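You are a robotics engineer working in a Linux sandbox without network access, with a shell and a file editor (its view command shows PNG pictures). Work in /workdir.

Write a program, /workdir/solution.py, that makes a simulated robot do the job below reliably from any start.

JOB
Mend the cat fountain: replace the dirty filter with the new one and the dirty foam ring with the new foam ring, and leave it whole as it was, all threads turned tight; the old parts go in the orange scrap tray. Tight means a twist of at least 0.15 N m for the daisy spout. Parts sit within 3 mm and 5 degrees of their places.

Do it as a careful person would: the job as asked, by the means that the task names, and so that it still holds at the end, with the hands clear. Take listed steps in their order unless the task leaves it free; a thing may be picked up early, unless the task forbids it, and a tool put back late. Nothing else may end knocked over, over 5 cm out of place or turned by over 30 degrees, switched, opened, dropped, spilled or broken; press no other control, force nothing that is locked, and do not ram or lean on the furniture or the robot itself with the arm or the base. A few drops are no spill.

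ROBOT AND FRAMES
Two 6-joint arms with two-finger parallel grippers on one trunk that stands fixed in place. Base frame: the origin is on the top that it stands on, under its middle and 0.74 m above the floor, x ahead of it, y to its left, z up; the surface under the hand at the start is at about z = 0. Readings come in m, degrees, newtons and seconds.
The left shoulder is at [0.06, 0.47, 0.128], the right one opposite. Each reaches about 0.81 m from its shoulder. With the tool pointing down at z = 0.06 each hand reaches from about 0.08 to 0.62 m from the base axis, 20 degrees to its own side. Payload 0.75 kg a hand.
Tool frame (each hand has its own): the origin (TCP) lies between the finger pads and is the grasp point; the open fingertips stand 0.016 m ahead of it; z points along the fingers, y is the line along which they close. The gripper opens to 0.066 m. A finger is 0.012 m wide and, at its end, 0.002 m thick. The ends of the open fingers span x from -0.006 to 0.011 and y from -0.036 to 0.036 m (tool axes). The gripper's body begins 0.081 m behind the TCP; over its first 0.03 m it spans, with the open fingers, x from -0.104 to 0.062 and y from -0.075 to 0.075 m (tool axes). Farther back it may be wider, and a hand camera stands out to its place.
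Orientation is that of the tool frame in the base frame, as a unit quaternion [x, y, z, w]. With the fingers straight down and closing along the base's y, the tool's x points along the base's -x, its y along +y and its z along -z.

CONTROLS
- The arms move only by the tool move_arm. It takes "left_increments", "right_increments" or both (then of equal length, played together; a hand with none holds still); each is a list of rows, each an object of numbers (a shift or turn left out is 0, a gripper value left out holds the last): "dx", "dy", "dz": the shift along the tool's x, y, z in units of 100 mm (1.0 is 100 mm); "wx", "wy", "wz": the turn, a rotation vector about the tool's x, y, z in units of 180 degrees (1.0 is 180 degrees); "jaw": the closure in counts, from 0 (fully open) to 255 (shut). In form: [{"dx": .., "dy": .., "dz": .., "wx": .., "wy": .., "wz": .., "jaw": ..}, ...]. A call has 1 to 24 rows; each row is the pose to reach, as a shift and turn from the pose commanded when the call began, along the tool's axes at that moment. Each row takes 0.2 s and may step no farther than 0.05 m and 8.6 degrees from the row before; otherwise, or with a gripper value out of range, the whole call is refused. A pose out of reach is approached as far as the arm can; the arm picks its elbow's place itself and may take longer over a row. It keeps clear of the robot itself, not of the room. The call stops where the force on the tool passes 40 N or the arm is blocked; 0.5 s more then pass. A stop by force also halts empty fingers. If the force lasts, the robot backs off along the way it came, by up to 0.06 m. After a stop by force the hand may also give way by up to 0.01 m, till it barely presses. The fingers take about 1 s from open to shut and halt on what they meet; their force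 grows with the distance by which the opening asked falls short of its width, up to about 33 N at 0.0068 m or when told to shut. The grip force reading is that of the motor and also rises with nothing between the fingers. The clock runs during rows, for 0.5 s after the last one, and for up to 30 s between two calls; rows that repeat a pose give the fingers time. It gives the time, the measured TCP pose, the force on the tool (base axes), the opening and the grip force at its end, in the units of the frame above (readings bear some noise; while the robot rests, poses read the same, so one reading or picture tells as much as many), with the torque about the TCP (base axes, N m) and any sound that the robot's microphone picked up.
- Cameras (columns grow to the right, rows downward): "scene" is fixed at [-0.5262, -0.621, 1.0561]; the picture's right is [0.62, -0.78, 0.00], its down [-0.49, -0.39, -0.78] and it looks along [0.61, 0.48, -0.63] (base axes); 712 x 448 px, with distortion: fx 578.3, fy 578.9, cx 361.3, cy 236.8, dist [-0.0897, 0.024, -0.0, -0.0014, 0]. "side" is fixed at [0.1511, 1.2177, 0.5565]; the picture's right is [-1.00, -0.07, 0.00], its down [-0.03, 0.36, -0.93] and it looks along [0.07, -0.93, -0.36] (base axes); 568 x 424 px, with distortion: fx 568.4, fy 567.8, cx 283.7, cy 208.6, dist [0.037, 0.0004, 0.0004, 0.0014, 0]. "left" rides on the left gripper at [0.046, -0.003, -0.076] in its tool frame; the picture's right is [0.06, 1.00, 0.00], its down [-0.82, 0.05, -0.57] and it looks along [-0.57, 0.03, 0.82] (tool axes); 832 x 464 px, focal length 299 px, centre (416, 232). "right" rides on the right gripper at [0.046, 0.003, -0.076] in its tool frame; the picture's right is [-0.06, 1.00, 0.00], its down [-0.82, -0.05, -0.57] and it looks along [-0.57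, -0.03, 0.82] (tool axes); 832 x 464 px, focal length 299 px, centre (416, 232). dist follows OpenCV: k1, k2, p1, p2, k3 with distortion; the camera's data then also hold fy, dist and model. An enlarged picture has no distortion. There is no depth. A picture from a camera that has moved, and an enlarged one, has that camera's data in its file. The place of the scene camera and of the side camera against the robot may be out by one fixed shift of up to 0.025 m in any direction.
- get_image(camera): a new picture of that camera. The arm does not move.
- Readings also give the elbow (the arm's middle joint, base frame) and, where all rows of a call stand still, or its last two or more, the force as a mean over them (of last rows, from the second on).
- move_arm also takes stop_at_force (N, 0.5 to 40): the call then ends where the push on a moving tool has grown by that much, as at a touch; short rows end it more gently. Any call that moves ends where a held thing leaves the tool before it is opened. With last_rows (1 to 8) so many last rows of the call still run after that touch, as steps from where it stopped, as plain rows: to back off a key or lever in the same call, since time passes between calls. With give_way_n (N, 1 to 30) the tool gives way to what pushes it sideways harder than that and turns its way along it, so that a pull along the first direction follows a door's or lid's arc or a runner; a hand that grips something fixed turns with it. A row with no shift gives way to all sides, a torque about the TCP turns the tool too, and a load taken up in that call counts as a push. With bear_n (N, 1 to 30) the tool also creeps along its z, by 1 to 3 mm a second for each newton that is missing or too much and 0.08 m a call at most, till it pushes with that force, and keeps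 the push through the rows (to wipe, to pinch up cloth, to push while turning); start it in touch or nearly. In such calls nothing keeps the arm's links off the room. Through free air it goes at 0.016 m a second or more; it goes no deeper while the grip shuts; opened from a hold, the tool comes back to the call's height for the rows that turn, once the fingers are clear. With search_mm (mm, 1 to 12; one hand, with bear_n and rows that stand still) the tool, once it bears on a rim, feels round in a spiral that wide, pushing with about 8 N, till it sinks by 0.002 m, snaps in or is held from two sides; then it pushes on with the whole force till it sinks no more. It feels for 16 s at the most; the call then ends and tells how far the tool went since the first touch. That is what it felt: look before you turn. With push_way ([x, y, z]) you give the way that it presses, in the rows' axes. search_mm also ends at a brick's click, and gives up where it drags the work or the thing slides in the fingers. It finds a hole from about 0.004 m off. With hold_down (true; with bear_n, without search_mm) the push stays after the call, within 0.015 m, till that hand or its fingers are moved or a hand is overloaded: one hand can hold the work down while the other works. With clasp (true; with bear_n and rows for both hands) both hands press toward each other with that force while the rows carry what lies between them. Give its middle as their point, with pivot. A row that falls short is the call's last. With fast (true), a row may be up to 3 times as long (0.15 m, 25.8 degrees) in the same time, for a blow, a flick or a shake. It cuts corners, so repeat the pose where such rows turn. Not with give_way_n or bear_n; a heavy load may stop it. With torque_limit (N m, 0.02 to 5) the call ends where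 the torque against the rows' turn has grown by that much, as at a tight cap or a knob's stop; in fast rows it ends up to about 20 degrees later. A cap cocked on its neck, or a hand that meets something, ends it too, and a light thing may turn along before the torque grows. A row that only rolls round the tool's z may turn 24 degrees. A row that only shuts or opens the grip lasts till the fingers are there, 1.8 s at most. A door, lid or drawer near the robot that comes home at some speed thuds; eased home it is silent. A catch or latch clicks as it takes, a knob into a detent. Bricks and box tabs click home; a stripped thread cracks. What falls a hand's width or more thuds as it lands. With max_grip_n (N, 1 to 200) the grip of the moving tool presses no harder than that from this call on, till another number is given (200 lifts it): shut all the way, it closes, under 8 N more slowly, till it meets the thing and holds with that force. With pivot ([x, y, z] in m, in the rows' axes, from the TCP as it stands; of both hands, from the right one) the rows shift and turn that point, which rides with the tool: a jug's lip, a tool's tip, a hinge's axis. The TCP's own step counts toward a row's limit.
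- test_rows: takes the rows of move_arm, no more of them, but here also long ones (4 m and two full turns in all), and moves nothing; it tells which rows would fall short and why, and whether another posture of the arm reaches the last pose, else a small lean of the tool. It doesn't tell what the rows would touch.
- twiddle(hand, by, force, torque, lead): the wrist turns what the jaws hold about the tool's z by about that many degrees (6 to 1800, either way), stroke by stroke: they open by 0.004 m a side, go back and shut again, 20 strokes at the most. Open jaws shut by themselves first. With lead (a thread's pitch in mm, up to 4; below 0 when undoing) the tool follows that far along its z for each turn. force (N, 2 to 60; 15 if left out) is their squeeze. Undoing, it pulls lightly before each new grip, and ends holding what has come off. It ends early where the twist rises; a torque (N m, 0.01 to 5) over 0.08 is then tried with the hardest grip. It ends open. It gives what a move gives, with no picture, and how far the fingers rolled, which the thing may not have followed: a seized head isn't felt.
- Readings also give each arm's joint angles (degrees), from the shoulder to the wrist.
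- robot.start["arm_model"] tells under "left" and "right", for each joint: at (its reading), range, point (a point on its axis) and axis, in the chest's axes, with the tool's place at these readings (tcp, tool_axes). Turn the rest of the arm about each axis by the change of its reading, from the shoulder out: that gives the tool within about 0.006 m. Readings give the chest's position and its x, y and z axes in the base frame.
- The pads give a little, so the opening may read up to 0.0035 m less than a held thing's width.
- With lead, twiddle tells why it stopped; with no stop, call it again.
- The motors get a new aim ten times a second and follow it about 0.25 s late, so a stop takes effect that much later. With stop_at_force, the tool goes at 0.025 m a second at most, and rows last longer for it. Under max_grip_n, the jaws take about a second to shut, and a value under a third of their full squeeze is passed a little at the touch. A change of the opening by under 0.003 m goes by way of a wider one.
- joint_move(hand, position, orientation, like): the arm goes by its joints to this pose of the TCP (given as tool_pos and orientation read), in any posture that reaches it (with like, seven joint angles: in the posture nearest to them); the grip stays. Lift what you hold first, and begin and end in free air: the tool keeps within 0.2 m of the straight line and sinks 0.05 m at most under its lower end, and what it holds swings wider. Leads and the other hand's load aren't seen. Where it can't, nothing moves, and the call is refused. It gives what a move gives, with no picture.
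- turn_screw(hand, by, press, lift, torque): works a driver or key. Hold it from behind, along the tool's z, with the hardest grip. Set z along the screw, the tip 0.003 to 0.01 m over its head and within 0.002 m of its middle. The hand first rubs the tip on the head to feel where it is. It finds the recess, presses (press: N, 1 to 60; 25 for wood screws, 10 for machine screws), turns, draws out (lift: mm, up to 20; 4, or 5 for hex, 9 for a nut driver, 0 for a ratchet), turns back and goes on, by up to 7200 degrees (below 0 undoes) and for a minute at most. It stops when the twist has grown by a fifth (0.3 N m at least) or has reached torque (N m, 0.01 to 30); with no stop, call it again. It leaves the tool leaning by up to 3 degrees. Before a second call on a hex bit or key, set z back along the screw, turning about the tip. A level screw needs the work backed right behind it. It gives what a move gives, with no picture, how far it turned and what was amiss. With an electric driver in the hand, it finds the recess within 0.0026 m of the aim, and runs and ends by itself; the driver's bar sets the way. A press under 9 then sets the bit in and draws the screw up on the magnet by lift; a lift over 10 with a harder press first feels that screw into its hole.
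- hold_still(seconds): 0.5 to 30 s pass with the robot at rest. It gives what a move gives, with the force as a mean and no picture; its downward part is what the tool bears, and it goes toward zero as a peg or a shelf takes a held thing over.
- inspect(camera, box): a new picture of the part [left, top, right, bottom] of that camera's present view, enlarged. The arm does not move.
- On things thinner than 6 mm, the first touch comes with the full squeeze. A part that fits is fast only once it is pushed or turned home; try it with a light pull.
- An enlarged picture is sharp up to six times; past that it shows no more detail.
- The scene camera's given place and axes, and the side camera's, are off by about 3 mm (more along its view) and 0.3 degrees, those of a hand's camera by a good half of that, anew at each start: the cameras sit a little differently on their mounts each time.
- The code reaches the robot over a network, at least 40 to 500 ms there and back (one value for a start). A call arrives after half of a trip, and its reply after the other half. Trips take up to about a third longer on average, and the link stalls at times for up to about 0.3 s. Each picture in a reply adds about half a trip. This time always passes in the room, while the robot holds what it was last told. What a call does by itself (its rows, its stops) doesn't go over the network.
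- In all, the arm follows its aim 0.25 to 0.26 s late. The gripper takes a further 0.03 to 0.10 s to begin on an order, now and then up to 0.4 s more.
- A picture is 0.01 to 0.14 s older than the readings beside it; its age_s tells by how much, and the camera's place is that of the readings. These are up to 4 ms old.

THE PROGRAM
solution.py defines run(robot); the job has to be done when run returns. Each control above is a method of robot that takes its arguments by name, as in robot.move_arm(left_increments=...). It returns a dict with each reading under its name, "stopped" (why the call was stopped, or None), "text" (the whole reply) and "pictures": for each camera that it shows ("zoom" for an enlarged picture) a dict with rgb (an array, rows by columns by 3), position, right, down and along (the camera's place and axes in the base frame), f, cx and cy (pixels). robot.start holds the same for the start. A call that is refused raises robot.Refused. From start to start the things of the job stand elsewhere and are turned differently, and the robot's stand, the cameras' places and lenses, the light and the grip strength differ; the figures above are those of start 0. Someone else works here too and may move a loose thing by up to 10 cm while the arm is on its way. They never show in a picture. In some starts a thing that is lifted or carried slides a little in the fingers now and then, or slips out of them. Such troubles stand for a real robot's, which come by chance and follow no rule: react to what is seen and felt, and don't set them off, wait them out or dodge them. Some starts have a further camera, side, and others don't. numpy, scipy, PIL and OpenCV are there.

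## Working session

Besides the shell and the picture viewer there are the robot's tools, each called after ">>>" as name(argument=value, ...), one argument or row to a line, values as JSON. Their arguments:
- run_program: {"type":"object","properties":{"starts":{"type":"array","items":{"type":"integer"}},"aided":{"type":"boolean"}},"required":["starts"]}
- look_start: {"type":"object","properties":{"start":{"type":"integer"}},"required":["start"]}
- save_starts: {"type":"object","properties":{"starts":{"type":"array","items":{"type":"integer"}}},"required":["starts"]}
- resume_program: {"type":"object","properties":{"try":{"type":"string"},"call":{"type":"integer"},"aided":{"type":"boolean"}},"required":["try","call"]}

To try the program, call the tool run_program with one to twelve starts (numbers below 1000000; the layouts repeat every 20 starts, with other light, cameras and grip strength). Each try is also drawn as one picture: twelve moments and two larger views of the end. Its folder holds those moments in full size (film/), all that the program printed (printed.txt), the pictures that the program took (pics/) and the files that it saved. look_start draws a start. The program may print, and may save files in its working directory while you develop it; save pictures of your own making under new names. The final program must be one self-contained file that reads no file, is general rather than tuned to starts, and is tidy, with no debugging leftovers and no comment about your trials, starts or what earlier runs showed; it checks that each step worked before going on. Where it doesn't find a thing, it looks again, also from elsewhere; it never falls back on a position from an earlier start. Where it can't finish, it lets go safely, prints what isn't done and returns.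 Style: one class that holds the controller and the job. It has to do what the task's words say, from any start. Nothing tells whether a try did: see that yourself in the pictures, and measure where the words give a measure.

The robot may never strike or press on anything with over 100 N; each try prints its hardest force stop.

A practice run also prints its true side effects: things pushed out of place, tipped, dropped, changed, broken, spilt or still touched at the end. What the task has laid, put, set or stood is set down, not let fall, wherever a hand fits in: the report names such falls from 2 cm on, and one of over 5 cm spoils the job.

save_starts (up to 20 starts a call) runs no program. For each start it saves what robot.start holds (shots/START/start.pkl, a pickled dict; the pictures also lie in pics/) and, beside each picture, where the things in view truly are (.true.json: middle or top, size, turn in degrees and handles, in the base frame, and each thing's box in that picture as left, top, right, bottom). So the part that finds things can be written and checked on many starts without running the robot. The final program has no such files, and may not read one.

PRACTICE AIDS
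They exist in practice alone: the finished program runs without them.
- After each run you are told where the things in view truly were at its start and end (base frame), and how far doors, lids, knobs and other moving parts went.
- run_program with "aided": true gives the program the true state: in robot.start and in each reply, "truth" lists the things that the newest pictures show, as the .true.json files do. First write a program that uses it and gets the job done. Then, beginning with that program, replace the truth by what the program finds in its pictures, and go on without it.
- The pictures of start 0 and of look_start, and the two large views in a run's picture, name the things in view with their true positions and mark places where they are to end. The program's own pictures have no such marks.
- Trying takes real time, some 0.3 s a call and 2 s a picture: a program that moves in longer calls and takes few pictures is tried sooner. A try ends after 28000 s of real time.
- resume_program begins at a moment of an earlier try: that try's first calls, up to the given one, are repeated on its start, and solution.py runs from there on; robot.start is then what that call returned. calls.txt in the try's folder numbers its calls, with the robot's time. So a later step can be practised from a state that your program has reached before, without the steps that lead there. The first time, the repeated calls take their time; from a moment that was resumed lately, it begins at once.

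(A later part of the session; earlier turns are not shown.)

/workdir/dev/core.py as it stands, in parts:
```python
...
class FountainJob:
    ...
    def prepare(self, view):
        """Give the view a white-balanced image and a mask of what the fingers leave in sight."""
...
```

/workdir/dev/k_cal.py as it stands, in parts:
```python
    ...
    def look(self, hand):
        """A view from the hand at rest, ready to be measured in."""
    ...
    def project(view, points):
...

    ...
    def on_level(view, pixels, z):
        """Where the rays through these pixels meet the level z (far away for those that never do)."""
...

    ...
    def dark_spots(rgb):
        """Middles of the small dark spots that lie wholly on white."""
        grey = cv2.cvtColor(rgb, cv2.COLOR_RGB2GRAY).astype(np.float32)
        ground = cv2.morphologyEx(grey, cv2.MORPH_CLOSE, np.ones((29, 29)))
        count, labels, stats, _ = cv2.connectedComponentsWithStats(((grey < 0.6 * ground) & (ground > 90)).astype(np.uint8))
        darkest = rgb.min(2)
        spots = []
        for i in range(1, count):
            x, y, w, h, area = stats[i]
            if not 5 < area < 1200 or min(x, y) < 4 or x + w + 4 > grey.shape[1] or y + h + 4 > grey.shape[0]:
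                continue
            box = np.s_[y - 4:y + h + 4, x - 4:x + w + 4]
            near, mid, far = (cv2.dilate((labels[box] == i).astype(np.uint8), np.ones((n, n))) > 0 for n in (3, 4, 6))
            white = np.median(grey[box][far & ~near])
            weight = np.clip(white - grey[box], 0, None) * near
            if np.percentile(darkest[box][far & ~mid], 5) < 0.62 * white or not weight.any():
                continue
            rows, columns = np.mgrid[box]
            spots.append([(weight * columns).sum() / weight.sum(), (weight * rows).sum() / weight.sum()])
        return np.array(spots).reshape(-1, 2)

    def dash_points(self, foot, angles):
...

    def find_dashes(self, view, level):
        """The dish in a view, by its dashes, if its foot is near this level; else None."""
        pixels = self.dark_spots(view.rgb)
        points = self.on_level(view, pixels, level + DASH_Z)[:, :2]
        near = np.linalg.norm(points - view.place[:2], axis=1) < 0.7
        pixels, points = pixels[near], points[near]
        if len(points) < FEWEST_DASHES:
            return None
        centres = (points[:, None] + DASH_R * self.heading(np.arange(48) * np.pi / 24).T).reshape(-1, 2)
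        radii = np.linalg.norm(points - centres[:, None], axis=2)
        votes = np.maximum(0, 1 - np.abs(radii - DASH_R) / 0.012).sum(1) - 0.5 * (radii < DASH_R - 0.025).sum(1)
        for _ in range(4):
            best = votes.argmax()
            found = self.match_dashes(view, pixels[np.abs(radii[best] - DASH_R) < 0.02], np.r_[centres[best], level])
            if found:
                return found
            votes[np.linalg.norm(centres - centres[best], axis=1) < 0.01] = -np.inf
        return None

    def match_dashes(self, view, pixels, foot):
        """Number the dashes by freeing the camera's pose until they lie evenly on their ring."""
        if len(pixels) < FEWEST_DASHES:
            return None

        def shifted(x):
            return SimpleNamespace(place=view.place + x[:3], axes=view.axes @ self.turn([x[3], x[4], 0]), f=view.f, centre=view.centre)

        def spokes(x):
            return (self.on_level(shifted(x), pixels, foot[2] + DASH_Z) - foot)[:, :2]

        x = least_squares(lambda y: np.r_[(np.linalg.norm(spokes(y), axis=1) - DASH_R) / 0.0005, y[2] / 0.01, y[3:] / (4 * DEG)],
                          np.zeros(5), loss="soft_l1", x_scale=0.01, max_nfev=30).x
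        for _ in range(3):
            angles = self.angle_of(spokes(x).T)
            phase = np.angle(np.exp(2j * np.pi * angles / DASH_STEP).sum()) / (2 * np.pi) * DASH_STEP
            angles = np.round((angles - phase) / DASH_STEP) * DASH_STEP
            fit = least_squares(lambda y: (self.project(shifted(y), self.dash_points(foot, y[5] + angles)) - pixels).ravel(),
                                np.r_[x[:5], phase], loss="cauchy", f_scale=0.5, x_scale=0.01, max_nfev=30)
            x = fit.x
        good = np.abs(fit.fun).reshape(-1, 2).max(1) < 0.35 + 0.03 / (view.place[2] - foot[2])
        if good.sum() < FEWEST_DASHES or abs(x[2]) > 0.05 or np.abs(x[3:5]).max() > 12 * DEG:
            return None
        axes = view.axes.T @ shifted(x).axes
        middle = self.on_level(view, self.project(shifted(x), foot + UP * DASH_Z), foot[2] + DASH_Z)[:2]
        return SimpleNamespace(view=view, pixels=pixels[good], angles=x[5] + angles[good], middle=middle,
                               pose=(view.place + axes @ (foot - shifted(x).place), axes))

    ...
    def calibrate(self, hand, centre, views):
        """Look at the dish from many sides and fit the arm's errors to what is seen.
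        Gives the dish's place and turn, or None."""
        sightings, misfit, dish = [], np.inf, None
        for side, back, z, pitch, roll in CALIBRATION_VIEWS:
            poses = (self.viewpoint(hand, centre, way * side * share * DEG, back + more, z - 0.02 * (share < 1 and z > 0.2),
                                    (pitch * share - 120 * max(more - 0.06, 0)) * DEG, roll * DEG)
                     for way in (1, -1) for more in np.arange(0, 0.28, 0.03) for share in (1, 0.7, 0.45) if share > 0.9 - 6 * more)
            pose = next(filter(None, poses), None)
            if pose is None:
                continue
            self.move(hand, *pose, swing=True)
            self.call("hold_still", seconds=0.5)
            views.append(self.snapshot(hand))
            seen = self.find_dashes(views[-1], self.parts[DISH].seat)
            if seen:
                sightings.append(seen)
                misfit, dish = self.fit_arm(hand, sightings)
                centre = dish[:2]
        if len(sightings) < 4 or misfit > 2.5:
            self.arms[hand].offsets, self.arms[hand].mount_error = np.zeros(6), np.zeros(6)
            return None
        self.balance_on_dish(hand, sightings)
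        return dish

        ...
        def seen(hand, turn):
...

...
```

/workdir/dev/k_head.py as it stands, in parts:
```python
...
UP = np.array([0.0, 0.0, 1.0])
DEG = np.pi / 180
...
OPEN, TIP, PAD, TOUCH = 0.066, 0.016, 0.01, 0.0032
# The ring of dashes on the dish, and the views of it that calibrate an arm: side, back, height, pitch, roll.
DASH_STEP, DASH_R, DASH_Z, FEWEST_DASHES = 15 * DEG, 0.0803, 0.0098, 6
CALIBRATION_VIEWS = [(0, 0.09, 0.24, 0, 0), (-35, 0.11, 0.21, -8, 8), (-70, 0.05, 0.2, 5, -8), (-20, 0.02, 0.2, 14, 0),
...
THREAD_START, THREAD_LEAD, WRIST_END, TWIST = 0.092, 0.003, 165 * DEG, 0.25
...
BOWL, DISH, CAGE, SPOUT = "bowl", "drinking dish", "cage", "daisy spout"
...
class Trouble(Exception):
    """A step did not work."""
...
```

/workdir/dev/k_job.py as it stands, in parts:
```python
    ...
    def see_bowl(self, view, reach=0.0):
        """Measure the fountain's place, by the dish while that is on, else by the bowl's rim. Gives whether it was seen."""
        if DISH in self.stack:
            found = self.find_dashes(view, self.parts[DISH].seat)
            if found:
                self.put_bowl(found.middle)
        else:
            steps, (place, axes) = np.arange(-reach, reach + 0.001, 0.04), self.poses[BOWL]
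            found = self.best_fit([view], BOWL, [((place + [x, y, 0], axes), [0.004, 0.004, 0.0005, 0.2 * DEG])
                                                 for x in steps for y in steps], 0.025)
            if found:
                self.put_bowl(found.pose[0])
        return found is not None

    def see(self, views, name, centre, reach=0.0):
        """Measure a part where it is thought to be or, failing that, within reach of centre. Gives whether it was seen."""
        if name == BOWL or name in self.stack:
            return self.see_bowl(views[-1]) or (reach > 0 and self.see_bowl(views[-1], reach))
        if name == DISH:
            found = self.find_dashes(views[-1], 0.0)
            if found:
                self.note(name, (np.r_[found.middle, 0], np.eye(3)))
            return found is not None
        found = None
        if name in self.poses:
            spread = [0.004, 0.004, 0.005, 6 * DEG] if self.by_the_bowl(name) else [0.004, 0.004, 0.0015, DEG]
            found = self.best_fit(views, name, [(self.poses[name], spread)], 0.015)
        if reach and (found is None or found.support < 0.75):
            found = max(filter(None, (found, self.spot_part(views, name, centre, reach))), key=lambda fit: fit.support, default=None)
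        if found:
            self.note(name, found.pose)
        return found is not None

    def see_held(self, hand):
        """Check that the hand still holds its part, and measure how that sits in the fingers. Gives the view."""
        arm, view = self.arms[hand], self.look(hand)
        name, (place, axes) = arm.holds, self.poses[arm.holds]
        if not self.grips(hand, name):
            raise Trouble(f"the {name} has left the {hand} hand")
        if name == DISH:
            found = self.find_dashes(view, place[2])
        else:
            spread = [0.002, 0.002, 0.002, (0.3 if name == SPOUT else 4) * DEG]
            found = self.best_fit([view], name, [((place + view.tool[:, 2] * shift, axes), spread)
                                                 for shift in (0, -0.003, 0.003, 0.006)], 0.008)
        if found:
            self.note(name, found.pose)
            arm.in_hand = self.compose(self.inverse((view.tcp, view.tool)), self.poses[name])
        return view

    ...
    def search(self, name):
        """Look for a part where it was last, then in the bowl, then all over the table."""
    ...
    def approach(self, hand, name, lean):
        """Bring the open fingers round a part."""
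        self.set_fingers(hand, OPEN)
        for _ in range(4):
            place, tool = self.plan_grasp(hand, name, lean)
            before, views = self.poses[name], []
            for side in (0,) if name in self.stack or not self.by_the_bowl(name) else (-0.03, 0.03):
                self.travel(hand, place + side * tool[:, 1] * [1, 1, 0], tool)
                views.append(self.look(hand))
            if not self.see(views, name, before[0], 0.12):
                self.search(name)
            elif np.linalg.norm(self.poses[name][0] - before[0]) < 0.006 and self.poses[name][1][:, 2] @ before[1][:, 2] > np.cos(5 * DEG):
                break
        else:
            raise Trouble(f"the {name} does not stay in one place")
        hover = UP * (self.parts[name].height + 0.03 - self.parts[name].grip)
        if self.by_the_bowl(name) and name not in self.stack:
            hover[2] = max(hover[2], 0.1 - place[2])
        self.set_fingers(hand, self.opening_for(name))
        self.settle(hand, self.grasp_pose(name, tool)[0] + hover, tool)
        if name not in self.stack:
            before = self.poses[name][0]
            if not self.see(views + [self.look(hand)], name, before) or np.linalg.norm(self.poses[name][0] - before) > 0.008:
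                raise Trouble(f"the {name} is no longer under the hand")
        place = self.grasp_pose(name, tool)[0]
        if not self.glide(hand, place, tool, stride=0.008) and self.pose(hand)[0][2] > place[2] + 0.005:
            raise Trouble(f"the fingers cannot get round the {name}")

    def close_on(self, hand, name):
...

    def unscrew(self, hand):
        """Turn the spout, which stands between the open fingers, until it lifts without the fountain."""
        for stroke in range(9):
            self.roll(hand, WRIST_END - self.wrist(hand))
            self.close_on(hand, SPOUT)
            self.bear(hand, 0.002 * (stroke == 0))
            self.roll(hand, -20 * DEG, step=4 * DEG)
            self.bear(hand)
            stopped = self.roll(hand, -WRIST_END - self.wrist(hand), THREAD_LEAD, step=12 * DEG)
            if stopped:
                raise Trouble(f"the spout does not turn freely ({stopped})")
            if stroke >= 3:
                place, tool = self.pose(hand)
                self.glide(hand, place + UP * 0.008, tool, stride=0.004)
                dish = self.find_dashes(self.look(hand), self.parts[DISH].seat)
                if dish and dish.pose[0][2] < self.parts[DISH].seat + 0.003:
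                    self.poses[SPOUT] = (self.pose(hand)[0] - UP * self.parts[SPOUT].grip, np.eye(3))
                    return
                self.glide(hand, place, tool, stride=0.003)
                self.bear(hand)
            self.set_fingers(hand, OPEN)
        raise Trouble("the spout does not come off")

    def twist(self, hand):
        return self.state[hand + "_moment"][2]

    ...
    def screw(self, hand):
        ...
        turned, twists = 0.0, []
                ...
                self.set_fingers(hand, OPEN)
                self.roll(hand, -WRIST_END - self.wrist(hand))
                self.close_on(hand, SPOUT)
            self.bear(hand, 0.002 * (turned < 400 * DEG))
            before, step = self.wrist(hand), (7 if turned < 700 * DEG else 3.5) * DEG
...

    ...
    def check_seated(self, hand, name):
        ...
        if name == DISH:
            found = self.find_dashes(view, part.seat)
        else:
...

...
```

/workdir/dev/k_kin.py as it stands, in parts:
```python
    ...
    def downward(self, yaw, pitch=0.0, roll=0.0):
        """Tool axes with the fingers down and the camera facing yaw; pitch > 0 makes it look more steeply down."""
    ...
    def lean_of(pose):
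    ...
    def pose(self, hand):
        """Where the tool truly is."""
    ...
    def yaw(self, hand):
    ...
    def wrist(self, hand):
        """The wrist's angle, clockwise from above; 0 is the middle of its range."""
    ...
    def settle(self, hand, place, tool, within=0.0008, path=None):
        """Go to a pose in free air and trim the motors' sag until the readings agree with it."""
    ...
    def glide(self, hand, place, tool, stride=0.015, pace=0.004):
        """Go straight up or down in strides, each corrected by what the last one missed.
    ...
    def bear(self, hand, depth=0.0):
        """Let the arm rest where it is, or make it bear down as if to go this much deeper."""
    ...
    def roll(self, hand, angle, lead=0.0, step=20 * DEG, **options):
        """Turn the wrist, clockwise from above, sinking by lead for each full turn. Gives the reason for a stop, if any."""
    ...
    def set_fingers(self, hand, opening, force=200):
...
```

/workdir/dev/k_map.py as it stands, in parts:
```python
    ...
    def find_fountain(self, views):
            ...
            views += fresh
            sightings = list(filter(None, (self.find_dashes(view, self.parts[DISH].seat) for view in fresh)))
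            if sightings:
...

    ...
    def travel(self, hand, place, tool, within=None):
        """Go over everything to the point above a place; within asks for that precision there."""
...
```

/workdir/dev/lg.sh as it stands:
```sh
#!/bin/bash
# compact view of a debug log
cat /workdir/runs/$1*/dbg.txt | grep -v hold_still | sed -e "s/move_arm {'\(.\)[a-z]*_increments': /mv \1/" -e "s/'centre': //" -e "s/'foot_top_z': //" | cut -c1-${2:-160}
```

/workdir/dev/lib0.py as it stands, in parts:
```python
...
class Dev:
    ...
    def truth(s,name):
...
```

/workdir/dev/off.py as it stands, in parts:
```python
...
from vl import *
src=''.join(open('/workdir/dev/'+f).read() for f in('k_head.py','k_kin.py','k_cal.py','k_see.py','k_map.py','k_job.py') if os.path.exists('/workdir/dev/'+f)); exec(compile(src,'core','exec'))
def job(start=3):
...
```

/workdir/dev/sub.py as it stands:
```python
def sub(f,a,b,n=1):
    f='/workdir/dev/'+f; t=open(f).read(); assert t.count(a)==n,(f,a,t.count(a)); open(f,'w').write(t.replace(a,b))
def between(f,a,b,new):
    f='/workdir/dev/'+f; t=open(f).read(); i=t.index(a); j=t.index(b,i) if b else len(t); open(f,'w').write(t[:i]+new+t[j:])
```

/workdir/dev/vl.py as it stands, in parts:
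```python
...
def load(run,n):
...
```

View /workdir/my/f.png

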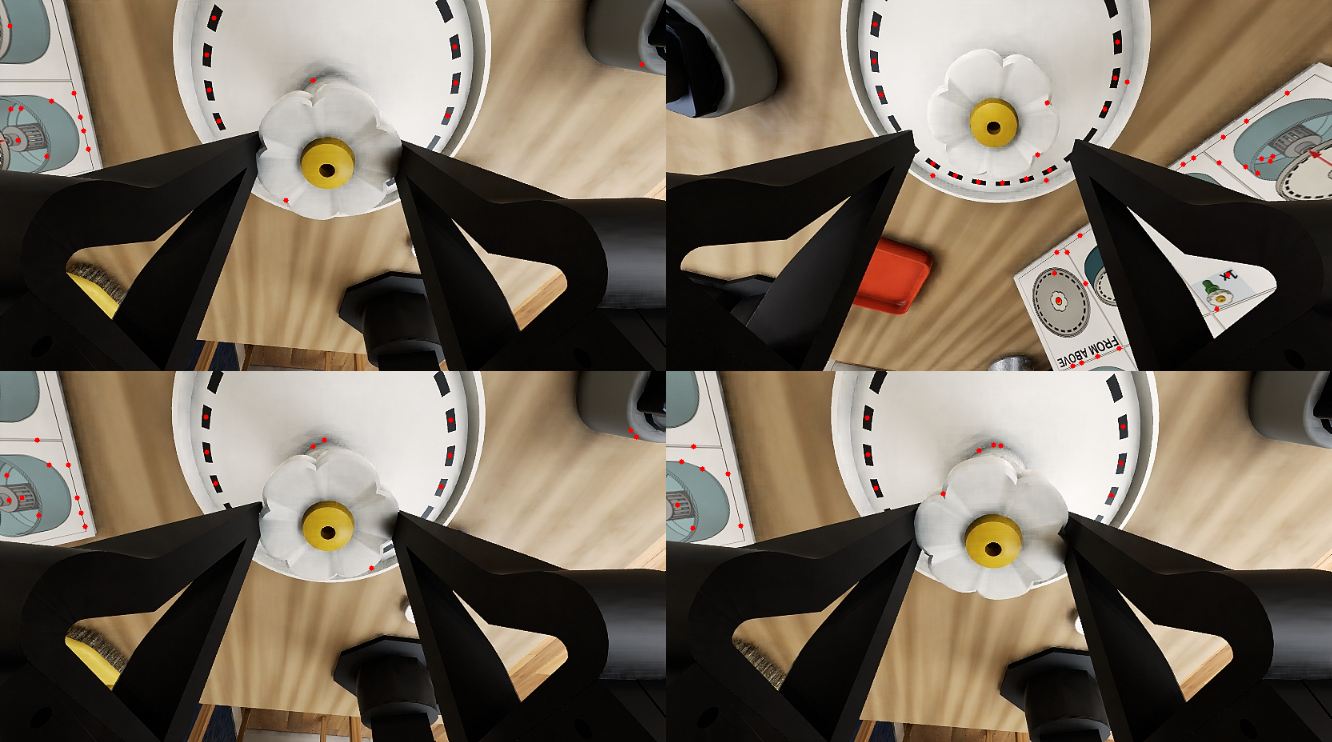

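```bash
cd /workdir/dev; python3 - <<'E'
from sub import *
sub('k_head.py',"DASH_STEP, DASH_R, DASH_Z, FEWEST_DASHES = 15 * DEG, 0.0803, 0.0098, 6","DASH_STEP, DASH_R, DASH_Z, DASH_AREA = 15 * DEG, 0.0803, 0.0098, 50e-6")
sub('k_cal.py','''"""Middles of the small dark spots that lie wholly on white."""''','''"""Middles and areas of the small dark spots that lie wholly on white."""''')
sub('k_cal.py',"(weight * rows).sum() / weight.sum()])\n        return np.array(spots).reshape(-1, 2)","(weight * rows).sum() / weight.sum(), area])\n        return np.array(spots).reshape(-1, 3)")
between('k_cal.py','    def find_dashes(','        centres = (points','''    def find_dashes(self, view, foot):
        """The dish in a view, by its dashes, if it is about level with this foot; it is sought there first. Else None."""
        spots, level = self.dark_spots(view.rgb), foot[2]
        points, right, down = (self.on_level(view, spots[:, :2] + step, level + DASH_Z) for step in ((0, 0), (1, 0), (0, 1)))
        sizes = spots[:, 2] * np.abs(np.cross(right - points, down - points)[:, 2]) / DASH_AREA
        likely = (np.linalg.norm(points - view.place, axis=1) < 0.75) & (sizes > 0.4) & (sizes < 2)
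        pixels, points = spots[likely, :2], points[likely, :2]
        found = self.match_dashes(view, pixels[np.abs(np.linalg.norm(points - foot[:2], axis=1) - DASH_R) < 0.011], foot, 5)
        if found or len(points) < 9:
            return found
''')
sub('k_cal.py',"np.r_[centres[best], level])\n","np.r_[centres[best], level], 9)\n")
sub('k_cal.py',"def match_dashes(self, view, pixels, foot):","def match_dashes(self, view, pixels, foot, fewest):")
sub('k_cal.py',"len(pixels) < FEWEST_DASHES","len(pixels) < fewest")
sub('k_cal.py',"good.sum() < FEWEST_DASHES or","good.sum() < max(fewest, 0.6 * len(pixels)) or")
sub('k_cal.py','''            fit = least_squares(lambda y: (self.project(shifted(y), self.dash_points(foot, y[5] + angles)) - pixels).ravel(),
''','''            fit = least_squares(lambda y: np.r_[(self.project(shifted(y), self.dash_points(foot, y[5] + angles)) - pixels).ravel(),
                                                y[3:5]],
''')
sub('k_cal.py',"np.abs(fit.fun).reshape","np.abs(fit.fun[:-2]).reshape")
sub('k_cal.py',"seen = self.find_dashes(views[-1], self.parts[DISH].seat)\n            if seen:","seen = self.find_dashes(views[-1], np.r_[centre, self.parts[DISH].seat])\n            if seen and len(seen.pixels) > 8:")
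sub('k_map.py',"self.find_dashes(view, self.parts[DISH].seat)","self.find_dashes(view, UP * self.parts[DISH].seat)")
sub('k_job.py',"found = self.find_dashes(view, self.parts[DISH].seat)","found = self.find_dashes(view, self.poses[DISH][0])")
sub('k_job.py',"self.find_dashes(views[-1], 0.0)","self.find_dashes(views[-1], self.poses[DISH][0] * [1, 1, 0])")
sub('k_job.py',"self.find_dashes(view, place[2])","self.find_dashes(view, place)")
sub('k_job.py',"self.find_dashes(view, part.seat)","self.find_dashes(view, seat[0])")
sub('k_kin.py',"        return SimpleNamespace(\n            at=at, limits","        points[5], axes[5] = tcp, tool[:, 2] * np.sign(axes[5] @ tool[:, 2])\n        return SimpleNamespace(\n            at=at, limits")
between('k_job.py','    def unscrew(','    def twist(','''    def regrip_spout(self, hand, wrist, foot):
        """Turn the open hand back to this wrist angle, centre it on the spout, whose foot is at this height, and take hold."""
        self.bear(hand)
        self.roll(hand, wrist - self.wrist(hand))
        self.see_bowl(self.look(hand))
        self.settle(hand, self.poses[BOWL][0] + UP * (foot + self.parts[SPOUT].grip), self.downward(self.yaw(hand)))
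        self.close_on(hand, SPOUT)

    def unscrew(self, hand):
        """Turn the spout, which stands between the open fingers, until it lifts without the fountain."""
        part = self.parts[SPOUT]
        for stroke in range(7):
            self.regrip_spout(hand, WRIST_END, min(part.seat + stroke * THREAD_LEAD * WRIST_END / np.pi, THREAD_START))
            if stroke == 0:
                self.bear(hand, 0.002)
                self.roll(hand, -20 * DEG, step=4 * DEG)
            self.bear(hand)
            stopped = self.roll(hand, -WRIST_END - self.wrist(hand), THREAD_LEAD, step=8 * DEG)
            if stopped:
                raise Trouble(f"the spout does not turn freely ({stopped})")
            if stroke >= 3:
                place, tool = self.pose(hand)
                self.glide(hand, place + UP * 0.008, tool, stride=0.004)
                dish = self.find_dashes(self.look(hand), self.poses[DISH][0])
                if dish and dish.pose[0][2] < self.parts[DISH].seat + 0.003:
                    self.poses[SPOUT] = (self.pose(hand)[0] - UP * part.grip, np.eye(3))
                    return
                self.glide(hand, place, tool, stride=0.003)
                self.bear(hand)
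            self.set_fingers(hand, OPEN)
        raise Trouble("the spout does not come off")

''')
sub('k_job.py','''                self.roll(hand, -WRIST_END - self.wrist(hand))
                self.close_on(hand, SPOUT)
''','''                self.regrip_spout(hand, -WRIST_END, max(THREAD_START - THREAD_LEAD * turned / (2 * np.pi), self.parts[SPOUT].seat))
''')
sub('k_job.py','''            if not self.see(views, name, before[0], 0.12):
                self.search(name)
            elif np.linalg.norm(''','''            if not self.see(views, name, before[0], 0.12):
                self.search(name)
                self.travel(hand, place, tool)
            if np.linalg.norm(''')
E
python3 - <<'E'
from off import *
s=job(3); s.__dict__.update(pickle.load(open('/workdir/runs/019_start3/ck78.pkl','rb')))
for n in(82,138,158,178,198,218,238,250,256,364,385,406,426,446,466):
    v=s.prepare(load('019',n)); c=np.array(v.truth['drinking dish']['centre'])+[-0.007,0.002,-0.02]; f=s.find_dashes(v,c); print(n,f and (len(f.pixels),(f.pose[0]-c)*1e3,round(s.lean_of(f.pose)/DEG,2)))
for run,ck in(('018_start6','ck72'),('018_start12','ck73')):
    s.__dict__.update(pickle.load(open(f'/workdir/runs/{run}/{ck}.pkl','rb'))); out=[]
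    for f in sorted(glob.glob(f'/workdir/runs/{run}/v/*.png')):
        v=load(run,int(f[-7:-4])); r=s.find_dashes(v,UP*0.064); out.append(len(r.pixels) if r else 0)
        if f.endswith('053.png') or f.endswith('052.png'):
            sp=s.dark_spots(v.rgb); P=[s.on_level(v,sp[:,:2]+k,0.074) for k in((0,0),(1,0),(0,1))]; print(np.sort(sp[:,2]*abs(np.cross(P[1]-P[0],P[2]-P[0])[:,2])/DASH_AREA).round(2))
    print(out)
E
./mkx.sh x13.py; echo /workdir/runs/019_start3/ck78.pkl > resume.txt
```

```text
82 (13, array([0.0898, 0.1747, 0.1899]), np.float64(0.1))
138 (7, array([ 0.6261,  1.0908, -0.1887]), np.float64(0.55))
158 (7, array([0.88  , 0.7185, 0.1085]), np.float64(0.53))
178 (7, array([0.1462, 0.8107, 0.0076]), np.float64(0.59))
198 (7, array([ 0.243 ,  0.9141, -0.2828]), np.float64(0.44))
218 (8, array([ 0.939 ,  0.6884, -0.2983]), np.float64(0.49))
238 (6, array([0.556 , 0.6427, 0.0305]), np.float64(0.42))
250 (12, array([-0.5584,  0.5564,  0.1135]), np.float64(0.14))
256 (10, array([-0.4136,  0.1386,  0.1345]), np.float64(0.27))
364 (7, array([ 0.3692,  0.5276, -0.2502]), np.float64(0.56))
385 (6, array([ 0.4156,  0.5683, -0.0848]), np.float64(0.52))
406 (7, array([0.8315, 1.0521, 0.072 ]), np.float64(0.53))
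426 (7, array([0.2653, 0.4739, 0.1108]), np.float64(0.46))
446 (6, array([0.5094, 0.3511, 0.0892]), np.float64(0.51))
466 (7, array([ 0.2759,  0.8527, -0.1813]), np.float64(0.57))
[19, 13, 0, 0, 19, 10, 0, 0, 18, 15, 19, 18, 17, 20, 22, 15, 20, 17, 20, 20, 17, 16, 20, 16]
[ 0.05  0.07  0.07  0.12  0.12  0.13  0.18  0.19  0.23  0.28  0.52  0.87  0.89  1.06  1.09  1.1   1.11  1.13  1.13  1.14  1.16  1.16  1.17  1.17  1.19  1.19  1.21  1.21  1.31  1.37  1.57  1.64  2.28
  2.49  3.11 17.33 18.1  21.14]
[0, 22, 16, 0, 11, 0, 0, 0, 20, 22, 21, 20, 20, 21, 19, 21, 19, 15, 20, 18, 16, 18, 16, 20, 13]
```

>>> resume_program(
  try="019_start3",
  call=78,
  aided=true,
)

```text
start 3: the program ran to its end; ended at 648 s after 334 calls; force stops 0; side effects: none; picture: runs/020_start3/film.png
truly, at the start (base frame, m): cat fountain middle [0.238, 0.094, 0.047], turned -87.0 degrees; new foam ring middle [0.076, 0.19, 0.009], turned -86.0 degrees; new filter middle [0.068, 0.289, 0.007], turned -86.0 degrees; drinking dish middle [0.238, 0.094, 0.084], turned -87.0 degrees; daisy spout middle [0.238, 0.094, 0.111], turned -87.0 degrees; orange scrap tray top [0.21, -0.26, 0.004], turned -90.0 degrees; leaflet middle [0.54, 0.017, 0.133], turned -102.0 degrees; orange scrap tray middle [0.21, -0.26, 0.013], turned -90.0 degrees; small scrubbing brush middle [0.579, 0.503, 0.042], turned -75.0 degrees
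truly, at the end (base frame, m): cat fountain middle [0.237, 0.095, 0.047], turned -88.0 degrees; new foam ring middle [0.076, 0.19, 0.009], turned -86.0 degrees; new filter middle [0.068, 0.289, 0.007], turned -86.0 degrees; filter cage middle [0.302, 0.486, 0.022], turned -86.0 degrees; drinking dish middle [0.336, 0.316, 0.02], turned -87.0 degrees; daisy spout middle [0.166, 0.258, 0.03], turned -42.0 degrees; dirty filter middle [0.287, -0.073, 0.007], turned -129.0 degrees; dirty foam ring middle [0.237, 0.095, 0.039], turned -88.0 degrees; orange scrap tray top [0.21, -0.26, 0.004], turned -90.0 degrees; orange scrap tray middle [0.21, -0.26, 0.013], turned -90.0 degrees; leaflet middle [0.54, 0.017, 0.133], turned -102.0 degrees; small scrubbing brush middle [0.579, 0.503, 0.042], turned -75.0 degrees
Trying again: the fingers cannot get round the cage.
Trying again: the fingers cannot get round the dirty filter.
Trying again: the fingers cannot get round the dirty filter.
Trying again: the scrap tray is not where it was.
failed scrap the dirty filter Trouble('the fingers cannot get round the dirty filter')
```

```bash
cd /workdir/dev; ./lg.sh 020_start3 190 | grep -v '^#' | head -120;  ./lg.sh 020_start3 150 | grep -B7 'glide False' | head -90
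```

```text
@ STEP 1 take off the daisy spout #78 t=127 cpu=1
> pick left daisy spout t=127
> approach left daisy spout t=127
  easiest left daisy spout [231.  95. 136.] yaw -65 z [ 0.  0. -1.] crowd 0.00
  dashes (13, [231.1, 96.1, 64.1], '0.1')
  ~ see True daisy spout [231.2  96.1  82. ] lean 0.0 err [-6.8  2.1  0. ] true tilt 0 yaw -87.0
  glide True [ 0.  -0.2  0.5]
> unscrew left t=142
  dashes (7, [232.1, 96.7, 63.7], '0.4')
  dashes (7, [230.9, 97.1, 63.8], '0.5')
  dashes (7, [230.8, 97.5, 64.1], '0.5')
  dashes (6, [230.3, 98.0, 63.6], '0.7')
  glide True [ 0.2 -0.6  1.2]
  dashes None
  glide True [ 0.2  0.2 -1.2]
  dashes (7, [230.2, 98.4, 64.0], '0.4')
  glide True [ 0.4 -0.2 -0.5]
  dashes (7, [230.4, 98.1, 64.0], '0.5')
  glide True [-0.4  0.8 -0.6]
  fit daisy spout 1 4 ('sup 0.89 n 51 like 0.96', [228.6, 99.9, 117.4], '0.3')
  ~ held daisy spout [228.6  99.9 117.4] lean 0.3 err [-7.4  3.9 -1.6] true tilt 0 yaw 119.0
  in_hand [ 0.6  0.5 56.8] [0.3 0. ]
> set_down left t=315
  easiest left daisy spout [160. 259.  57.] yaw -63 z [-0.  0. -1.] crowd 0.00
  fit daisy spout 1 4 ('sup 0.90 n 51 like 0.96', [158.1, 259.3, 123.4], '0.8')
  ~ held daisy spout [158.1 259.3 123.4] lean 0.8 err [-6.9  0.3 -0.6] true tilt 1 yaw -42.0
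  in_hand [ 0.6  0.5 56.7] [0.3 0. ]
  glide False [ 2.  -2.7  4.2]
  LOWER -1.8
> release left t=339
  glide True [-0.2 -0.5  0.2]
  fit daisy spout 1 1 ('sup 0.89 n 55 like 0.88', [159.1, 260.0, -1.0], '0.2')
  ~ see True daisy spout [159.1 260.   -1. ] lean 0.2 err [-6.9  2.  -1. ] true tilt 0 yaw -42.0
CHECKPOINT 200 take off the daisy spout
@ STEP 2 take off the drinking dish #200 t=348 cpu=6
> pick left drinking dish t=348
> approach left drinking dish t=348
  easiest left drinking dish [230.  98. 102.] yaw -65 z [ 0.  0. -1.] crowd 0.00
  dashes (12, [229.7, 97.9, 64.0], '0.1')
  ~ see True drinking dish [229.7  97.9  64. ] lean 0.0 err [-7.3  2.9  0. ] true tilt 0 yaw -88.0
  glide True [ 0.8 -0.1 -0.3]
  glide True [-1.2 -0.3 -0. ]
  dashes (8, [228.1, 97.5, 110.5], '0.2')
  ~ held drinking dish [228.1  97.5 110.5] lean 0.2 err [-6.9  2.5  0.5] true tilt 0 yaw -87.0
  in_hand [ 0.1  0.2 36.5] [0.2 0.2]
> set_down left t=371
  easiest left drinking dish [330. 320.  37.] yaw -65 z [ 0.  0. -1.] crowd 0.00
  dashes (8, [327.9, 319.7, 112.2], '0.7')
  ~ held drinking dish [327.9 319.7 112.2] lean 0.7 err [-7.1  2.7  2.2] true tilt 0 yaw -88.0
  in_hand [ 0.1  0.2 36.5] [0.2 0.2]
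  glide False [0.4 0.1 6.9]
  LOWER 0.9
> release left t=389
  glide True [-0.  -0.1  0.9]
  dashes (15, [329.5, 318.2, 1.4], '0.4')
  ~ see True drinking dish [329.6 318.    0. ] lean 0.0 err [-6.4  2.   0. ] true tilt 0 yaw -87.0
CHECKPOINT 240 take off the drinking dish
@ STEP 3 take off the cage #240 t=398 cpu=8
> pick left cage t=398
> approach left cage t=398
  easiest left cage [230.  98.  84.] yaw -66 z [ 0.  0. -1.] crowd 0.00
  fit bowl 1 1 ('sup 0.96 n 57 like 1.00', [229.6, 98.4, -0.1], '0.0')
  ~ see True cage [229.6  98.4  35. ] lean 0.0 err [-7.4  3.4  0. ] true tilt 0 yaw -88.0
  glide False [ 0.4 -1.4 21.9]
@ TROUBLE in approach #250 Trouble('the fingers cannot get round the cage')
@ RETRY
> pick left cage t=417
> approach left cage t=417
  easiest left cage [230.  98.  84.] yaw -66 z [ 0.  0. -1.] crowd 0.00
  fit bowl 1 1 ('sup 0.96 n 57 like 1.00', [229.7, 98.1, -0.2], '0.0')
  ~ see True cage [229.7  98.1  35. ] lean 0.0 err [-7.3  3.1  0. ] true tilt 0 yaw -88.0
  glide True [ 0.1  0.6 -0.4]
  glide True [ 0.9 -0.1 -0.5]
  fit cage 1 4 ('sup 0.84 n 118 like 1.00', [230.4, 96.4, 110.1], '0.2')
  ~ held cage [230.4  96.4 110.1] lean 0.2 err [-6.6  1.4 -0.9] true tilt 0 yaw -88.0
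  in_hand [-1.8  0.  49.1] [0.2 0.3]
> set_down left t=445
  easiest left cage [299. 491.  49.] yaw -66 z [ 0.    0.01 -1.  ] crowd 0.00
  fit cage 1 4 ('sup 0.85 n 118 like 0.97', [301.1, 485.2, 111.2], '1.9')
  ~ held cage [301.1 485.2 111.2] lean 1.9 err [-5.9  0.2  0.2] true tilt 1 yaw -88.0
  in_hand [-1.9  0.  49. ] [0.4 0.3]
  glide False [ 1.4 -0.2  3.9]
  LOWER -2.1
> release left t=468
  glide True [ 0.2 -0.6 -0. ]
  fit cage 1 1 ('sup 0.86 n 208 like 0.97', [296.0, 486.2, -1.3], '0.6')
  ~ see True cage [296.  486.2  -1.3] lean 0.6 err [-6.   0.2 -1.3] true tilt 0 yaw -86.0
CHECKPOINT 298 take off the cage
@ STEP 4 find the new parts #298 t=476 cpu=11
> search new filter t=476
  fit new filter 1 0 None
  fit new filter 1 2 None
  fit new filter 1 3 None
  fit new filter 1 3 ('sup 0.52 n 92 like 0.38', [223.7, 112.0, 59.8], '9.6')
  ~ see True new filter [223.7 112.   59.8] lean 9.6 err [ 155.7 -177.    59.8] true tilt 0 yaw -86.0
CHECKPOINT 307 find the new parts
@ STEP 5 scrap the dirty filter #307 t=492 cpu=13
> pick right dirty filter t=492
> approach right dirty filter t=492
  easiest right dirty filter [230.  98.  68.] yaw -242 z [-0.08  0.15 -0.98] crowd 3.56
  fit bowl 1 1 ('sup 0.96 n 53 like 1.00', [229.0, 96.3, -0.1], '0.0')
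  ~ see True dirty filter [229.   96.3  48. ] lean 0.0 err [-8.   1.3  0. ] true tilt 0 yaw -88.0
  glide False [0.1 0.2 7.9]
@ TROUBLE in approach #319 Trouble('the fingers cannot get round the dirty filter')
@ RETRY
> pick right dirty filter t=518
> approach right dirty filter t=518
  easiest right dirty filter [229.  96.  68.] yaw -257 z [-0.04  0.17 -0.98] crowd 3.13
  fit bowl 1 1 ('sup 0.95 n 54 like 1.00', [228.9, 95.0, -0.3], '0.0')
  ~ see True dirty filter [228.9  95.   48. ] lean 0.0 err [-8.1  0.   0. ] true tilt 0 yaw -88.0
  glide False [0.2 0.7 7.7]
@ TROUBLE in approach #331 Trouble('the fingers cannot get round the dirty filter')
@ RETRY
> pick right dirty filter t=533
> approach right dirty filter t=533
  easiest right dirty filter [229.  95.  68.] yaw -257 z [-0.04  0.17 -0.98] crowd 2.35
  fit bowl 1 1 ('sup 0.97 n 56 like 1.00', [228.2, 95.1, -0.3], '0.0')
  ~ see True dirty filter [228.2  95.1  48. ] lean 0.0 err [-8.8  0.1  0. ] true tilt 0 yaw -88.0
  glide True [ 0.3 -0.3  0.8]
  glide True [ 0.3 -0.3  5.8]
#185 t=334 mv l1} p [160.1 258.7  64.5] tilt [-0.1  0.1] yaw -63 F [-0.6, -0.6, 6.6] Mz -0.05 gap 54.1 19.3 
#186 t=335 mv l1} p [159.9 259.1  61.5] tilt [-0.3  0.6] yaw -63 F [-0.4, 1.3, 6.2] Mz 0.01 gap 54.1 19.1 
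#187 t=336 mv l1} p [160.3 258.5  58.7] tilt [-0.2  0.3] yaw -64 F [0.2, -1.3, 5.3] Mz 0.01 gap 54.1 18.9 
#188 t=336 mv l1} p [160.2 258.4  56.4] tilt [-0.3  0.2] yaw -64 F [-0.3, -0.4, 5.5] Mz 0.02 gap 54.1 19.1 
#189 t=337 mv l1} p [160.3 258.4  55.3] tilt [0.2 0.3] yaw -63 F [-0.1, 0.6, 18.4] Mz -0.03 gap 54.1 18.7 
#190 t=338 mv l1} p [161.7 256.3  54.7] tilt [ 0.3 -0.7] yaw -63 F [-0.6, 0.0, 22.1] Mz -0.06 gap 54.2 19.8 
#191 t=339 mv l1} p [161.9 256.2  54.9] tilt [ 0.2 -0.8] yaw -63 F [0.8, -2.4, -1.1] Mz 0.04 gap 54.2 18.8 
  glide False [ 2.  -2.7  4.2]
--
#226 t=384 mv l1} p [330.  319.8  48.4] tilt [0.  0.2] yaw -65 F [0.4, 0.4, 4.2] Mz -0.02 gap 38.6 32.7 
#227 t=384 mv l1} p [329.7 319.7  45.8] tilt [0.  0.2] yaw -65 F [1.1, -0.3, 4.9] Mz -0.1 gap 38.6 33.3 
#228 t=385 mv l1} p [329.4 319.8  42.5] tilt [-0.2  0.4] yaw -65 F [1.6, -1.5, 3.7] Mz 0.02 gap 38.6 33.3 
#229 t=386 mv l1} p [330.7 319.3  39.3] tilt [0.1 0.3] yaw -65 F [1.5, -0.2, 4.6] Mz 0.02 gap 38.6 33.1 
#230 t=387 mv l1} p [329.9 319.9  37.3] tilt [0.1 0.3] yaw -65 F [2.6, -1.3, 11.0] Mz -0.05 gap 38.6 33.1 
#231 t=388 mv l1} p [330.2 319.7  37.1] tilt [0.2 0.2] yaw -65 F [-3.2, 3.5, 17.5] Mz -0.05 gap 38.5 33.0 
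#232 t=389 mv l1} p [330.3 319.7  37.4] tilt [0.1 0. ] yaw -65 F [-2.7, 0.3, -2.7] Mz 0.0 gap 38.5 33.2 
  glide False [0.4 0.1 6.9]
--
  ~ see True cage [229.6  98.4  35. ] lean 0.0 err [-7.4  3.4  0. ] true tilt 0 yaw -88.0
#245 t=405 mv l2, 'max_grip_n': 200} p [229.9  97.7 132.2] tilt [0.2 0.5] yaw -66 F [-1.8, 5.3, 0.2] Mz -0.05 gap 40.5 0.0 
#246 t=408 mv l9} p [230.4  99.5 103. ] tilt [0.1 1. ] yaw -65 F [-1.8, 1.1, -4.5] Mz 0.04 gap 40.5 0.0 
#247 t=410 mv l8} p [230.6  98.5 107. ] tilt [0.2 0.3] yaw -66 F [0.9, -3.1, -2.4] Mz 0.0 gap 40.5 0.0 
#248 t=412 mv l8} p [229.2  98.9 108.8] tilt [0.  0.1] yaw -66 F [1.4, -0.3, -2.5] Mz 0.04 gap 40.5 0.0 
#249 t=414 mv l2} p [229.7  96.9 105.8] tilt [ 0.2 -0.7] yaw -66 F [-0.1, -1.9, 4.1] Mz 0.0 gap 40.5 0.1 
#250 t=415 mv l1} p [230.   97.  105.9] tilt [ 0.3 -0.6] yaw -66 F [-0.3, 2.7, -4.6] Mz -0.04 gap 40.5 0.0 
  glide False [ 0.4 -1.4 21.9]
--
#284 t=462 mv l1} p [298.7 491.4  57.5] tilt [0.  0.4] yaw -66 F [1.3, -1.1, 5.1] Mz 0.0 gap 26.3 22.5 
#285 t=463 mv l1} p [299.1 491.4  54.9] tilt [0.  0.4] yaw -66 F [0.4, 1.1, 6.4] Mz -0.04 gap 26.3 22.7 
#286 t=464 mv l1} p [298.8 491.   52.5] tilt [0.1 0.3] yaw -66 F [-0.3, 1.7, 5.4] Mz -0.05 gap 26.3 22.2 
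#287 t=465 mv l1} p [299.  491.1  48.6] tilt [0.1 0.3] yaw -66 F [0.1, 0.3, 8.8] Mz -0.05 gap 26.3 21.7 
#288 t=466 mv l1} p [299.3 491.1  48.2] tilt [0.2 0.4] yaw -66 F [0.3, 1.0, 17.5] Mz -0.03 gap 26.5 22.6 
#289 t=467 mv l1} p [300.5 491.1  46.8] tilt [0.8 0.7] yaw -65 F [-4.3, 0.3, 24.3] Mz -0.07 gap 26.5 22.4 
#290 t=468 mv l1} p [300.5 491.1  47. ] tilt [0.8 0.7] yaw -65 F [0.9, 0.4, 0.9] Mz 0.05 gap 26.5 22.0 
  glide False [ 1.4 -0.2  3.9]
--
#313 t=505 mv r2, 'max_grip_n': 200} p [228.3  96.7 129.3] tilt [-4.7  7.6] yaw -241 F [-4.2, -11.3, -0.9] Mz 0.03 gap 66.2 0.1 
#314 t=508 mv r10} p [229.9  95.2  80.3] tilt [-4.9  7.4] yaw -241 F [-4.0, -8.9, -6.0] Mz -0.05 gap 66.2 0.1 
#315 t=510 mv r9} p [228.7  96.   92.4] tilt [-4.7  8.7] yaw -242 F [5.0, 11.1, 0.2] Mz 0.03 gap 66.2 0.1 
#316 t=512 mv r2} p [228.1  96.4  83.1] tilt [-4.8  8.7] yaw -241 F [7.6, 24.6, 2.5] Mz -0.01 gap 66.2 0.1 
#317 t=513 mv r2} p [228.7  95.7  77.6] tilt [-4.7  8.5] yaw -242 F [-5.4, -15.7, -4.3] Mz -0.02 gap 66.2 0.1 
#318 t=514 mv r2} p [229.1  97.2  75.9] tilt [-4.6  8.9] yaw -242 F [3.7, 10.3, 4.4] Mz 0.03 gap 66.2 0.1 
#319 t=515 mv r1} p [229.   96.7  75.8] tilt [-4.6  8.9] yaw -242 F [-3.6, -9.4, -4.5] Mz 0.02 gap 66.2 0.1 
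  glide False [0.1 0.2 7.9]
--
  ~ see True dirty filter [228.9  95.   48. ] lean 0.0 err [-8.1  0.   0. ] true tilt 0 yaw -88.0
#326 t=523 mv r2, 'max_grip_n': 200} p [228.1  97.3 133.9] tilt [-2.2  9.7] yaw -257 F [10.2, 27.8, 3.5] Mz 0.08 gap 66.2 0.1 
#327 t=526 mv r13} p [228.8  95.3  93.3] tilt [-2.2  9.8] yaw -257 F [-0.7, -1.6, -4.0] Mz 0.0 gap 66.2 0.1 
#328 t=527 mv r2} p [229.1  95.8  87.7] tilt [-2.2 10. ] yaw -257 F [4.1, 9.7, 4.4] Mz 0.03 gap 66.2 0.1 
#329 t=528 mv r2} p [228.3  94.9  76.1] tilt [-2.3  9.7] yaw -257 F [4.1, 11.6, 3.6] Mz 0.03 gap 66.2 0.1 
#330 t=530 mv r2} p [228.9  96.   76. ] tilt [-2.2 10.1] yaw -257 F [3.9, 8.3, 5.0] Mz 0.02 gap 66.2 0.1 
#331 t=530 mv r1} p [229.   96.   75.6] tilt [-2.2 10.1] yaw -257 F [7.0, 19.5, 1.5] Mz 0.05 gap 66.2 0.1 
  glide False [0.2 0.7 7.7]
--
#368 t=586 mv r1} p [278.8 -71.7  29.4] tilt [3.6 8.5] yaw 63 F [-1.8, -3.9, 1.6] Mz 0.0 gap 53.9 16.1 
#369 t=587 mv r1} p [279.2 -72.8  26.3] tilt [3.3 8.2] yaw 63 F [-2.5, -3.1, 3.1] Mz 0.04 gap 53.9 15.9 
#370 t=588 mv r1} p [280.6 -70.7  24.9] tilt [3.8 8.8] yaw 63 F [1.4, 1.2, 5.2] Mz 0.04 gap 53.9 16.1 
#371 t=588 mv r1} p [279.9 -72.1  21.8] tilt [3.6 8.5] yaw 63 F [1.8, 1.2, 5.6] Mz 0.07 gap 53.9 16.2 
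#372 t=589 mv r1} p [280.  -71.2  20.2] tilt [3.8 8.7] yaw 63 F [1.2, 1.1, 7.8] Mz 0.03 gap 53.9 15.6 
#373 t=590 mv r1} p [280.7 -70.5  19.4] tilt [3.9 9. ] yaw 63 F [0.8, 2.1, 14.2] Mz 0.14 gap 53.9 15.8 
#374 t=591 mv r1} p [280.8 -70.7  19.6] tilt [3.8 8.9] yaw 63 F [-1.1, -0.8, -3.9] Mz 0.01 gap 53.9 16.0 
  glide False [1.  1.3 4.5]
--
#407 t=642 mv r8} p [283.2 -69.4  39.6] tilt [-0.1 -0.2] yaw 61 F [5.0, 7.5, -1.5] Mz -0.01 gap 66.2 0.1 
#408 t=645 mv r8} p [283.4 -69.1  41. ] tilt [-0.1 -0. ] yaw 61 F [-0.2, -0.8, -3.8] Mz -0.02 gap 66.2 0.2 
#410 look right
  fit dirty filter 2 1 ('sup 0.73 n 202 like 0.78', [281.8, -69.8, -2.0], '0.5')
  ~ see True dirty filter [281.8 -69.8  -2. ] lean 0.5 err [-5.2  3.2 -2. ] true tilt 0 yaw -129.0
#411 t=647 mv r2} p [284.1 -66.7  39.1] tilt [0.5 0.8] yaw 61 F [1.7, 0.4, 5.0] Mz 0.02 gap 66.2 0.1 
#412 t=648 mv r1} p [284.  -67.   38.8] tilt [0.4 0.6] yaw 61 F [-0.7, -1.0, -3.4] Mz -0.06 gap 66.2 0.0 
  glide False [ 1.3  1.1 21.7]
```

```bash
cd /workdir/dev; ./lg.sh 020_start3 190 | grep -v '^#' | sed -n '121,175p';  ./lg.sh 020_start3 100 | grep -B1 'dashes None\|tray False'; ls /workdir/runs/020_start3/v | grep png | tr '\n' ' '
```

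```text
  fit dirty filter 1 4 ('sup 0.84 n 80 like 0.65', [228.8, 96.4, 118.0], '1.2')
  ~ held dirty filter [228.8  96.4 118. ] lean 1.2 err [-8.2  0.4 -1. ] true tilt 1 yaw -88.0
  in_hand [ 1.7  0.5 20.8] [-9.9  0.5]
  easiest right dirty filter [ 204. -232.   25.] yaw 53 z [ 0.1   0.14 -0.98] crowd 4.61
  fit dirty filter 1 4 ('sup 0.88 n 81 like 0.84', [180.2, -263.7, 118.9], '1.8')
  ~ held dirty filter [ 180.2 -263.7  118.9] lean 1.8 err [-1.8  2.3  3.9] true tilt 2 yaw -138.0
  in_hand [ 1.6  0.5 21.1] [-9.6  0.7]
  ~ tray False (array([ 0.206, -0.264,  0.004]), 92) [0.21, -0.26, 0.013] -90.0
@ RETRY
> set_down right t=567
  easiest right dirty filter [280. -72.  21.] yaw 63 z [ 0.06  0.15 -0.99] crowd 0.12
  fit dirty filter 1 4 ('sup 0.85 n 78 like 0.86', [279.4, -69.6, 119.0], '1.3')
  ~ held dirty filter [279.4 -69.6 119. ] lean 1.3 err [-4.6  2.4  0. ] true tilt 1 yaw -128.0
  in_hand [ 1.5  0.6 21.1] [-9.2  0.5]
  glide False [1.  1.3 4.5]
  LOWER -1.5
> release right t=591
  glide True [0.2 0.5 0. ]
  fit dirty filter 1 1 ('sup 0.83 n 100 like 0.73', [282.4, -70.0, -1.8], '0.2')
  ~ see True dirty filter [282.4 -70.   -1.8] lean 0.2 err [-4.6  3.  -1.8] true tilt 0 yaw -129.0
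> find_tray t=600
  ~ tray True (array([ 0.206, -0.26 ,  0.004]), 92) [0.21, -0.26, 0.013] -90.0
> pick right dirty filter t=628
> approach right dirty filter t=628
  easiest right dirty filter [283. -68.  17.] yaw 61 z [ 0.  0. -1.] crowd 0.00
  fit dirty filter 1 1 ('sup 0.90 n 101 like 0.76', [282.0, -70.5, -2.9], '0.3')
  ~ see True dirty filter [282.  -70.5  -2.9] lean 0.3 err [-5.   2.5 -2.9] true tilt 0 yaw -129.0
  fit dirty filter 2 1 ('sup 0.73 n 202 like 0.78', [281.8, -69.8, -2.0], '0.5')
  ~ see True dirty filter [281.8 -69.8  -2. ] lean 0.5 err [-5.2  3.2 -2. ] true tilt 0 yaw -129.0
  glide False [ 1.3  1.1 21.7]
@ TROUBLE in approach #412 Trouble('the fingers cannot get round the dirty filter')
@ FAILED Traceback (most recent call last):
  File "solution.py", line 1475, in run
    try: s.attempt(step,*args)
         ~~~~~~~~~^^^^^^^^^^^^
  File "solution.py", line 961, in attempt
    return step(*arguments)
  File "solution.py", line 870, in scrap
    hand = self.fetch(name, self.tray_place(self.by_nearness(self.tray[0])[0], name))
  File "solution.py", line 779, in fetch
    self.pick(hand, name, leans[hand])
    ~~~~~~~~~^^^^^^^^^^^^^^^^^^^^^^^^^
  File "/workdir/dev/dbg.py", line 79, in w
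    try: return _f(s,*a,**k)
                ~~^^^^^^^^^^
  File "solution.py", line 700, in pick
    self.approach(hand, name, lean)
    ~~~~~~~~~~~~~^^^^^^^^^^^^^^^^^^
  File "/workdir/dev/dbg.py", line 79, in w
    try: return _f(s,*a,**k)
                ~~^^^^^^^^^^
  File "solution.py", line 689, in approach
    raise Trouble(f"the fingers cannot get round the {name}")
<run_path>.Trouble: the fingers cannot get round the dirty filter

#147 look left
  dashes None
--
  in_hand [ 1.6  0.5 21.1] [-9.6  0.7]
  ~ tray False (array([ 0.206, -0.264,  0.004]), 92) [0.21, -0.26, 0.013] -90.0
082.png 095.png 111.png 124.png 137.png 147.png 159.png 170.png 174.png 178.png 200.png 204.png 218.png 221.png 240.png 244.png 256.png 274.png 277.png 298.png 301.png 304.png 307.png 312.png 325.png 337.png 354.png 357.png 360.png 382.png 385.png 387.png 389.png 391.png 394.png 396.png 398.png 400.png 404.png 410.png 
```

```bash
cd /workdir/dev; python3 sheet.py 2 640 /workdir/runs/020_start3/v/{147,354,357,221,307,240}.png
```

```text
(no output)
```

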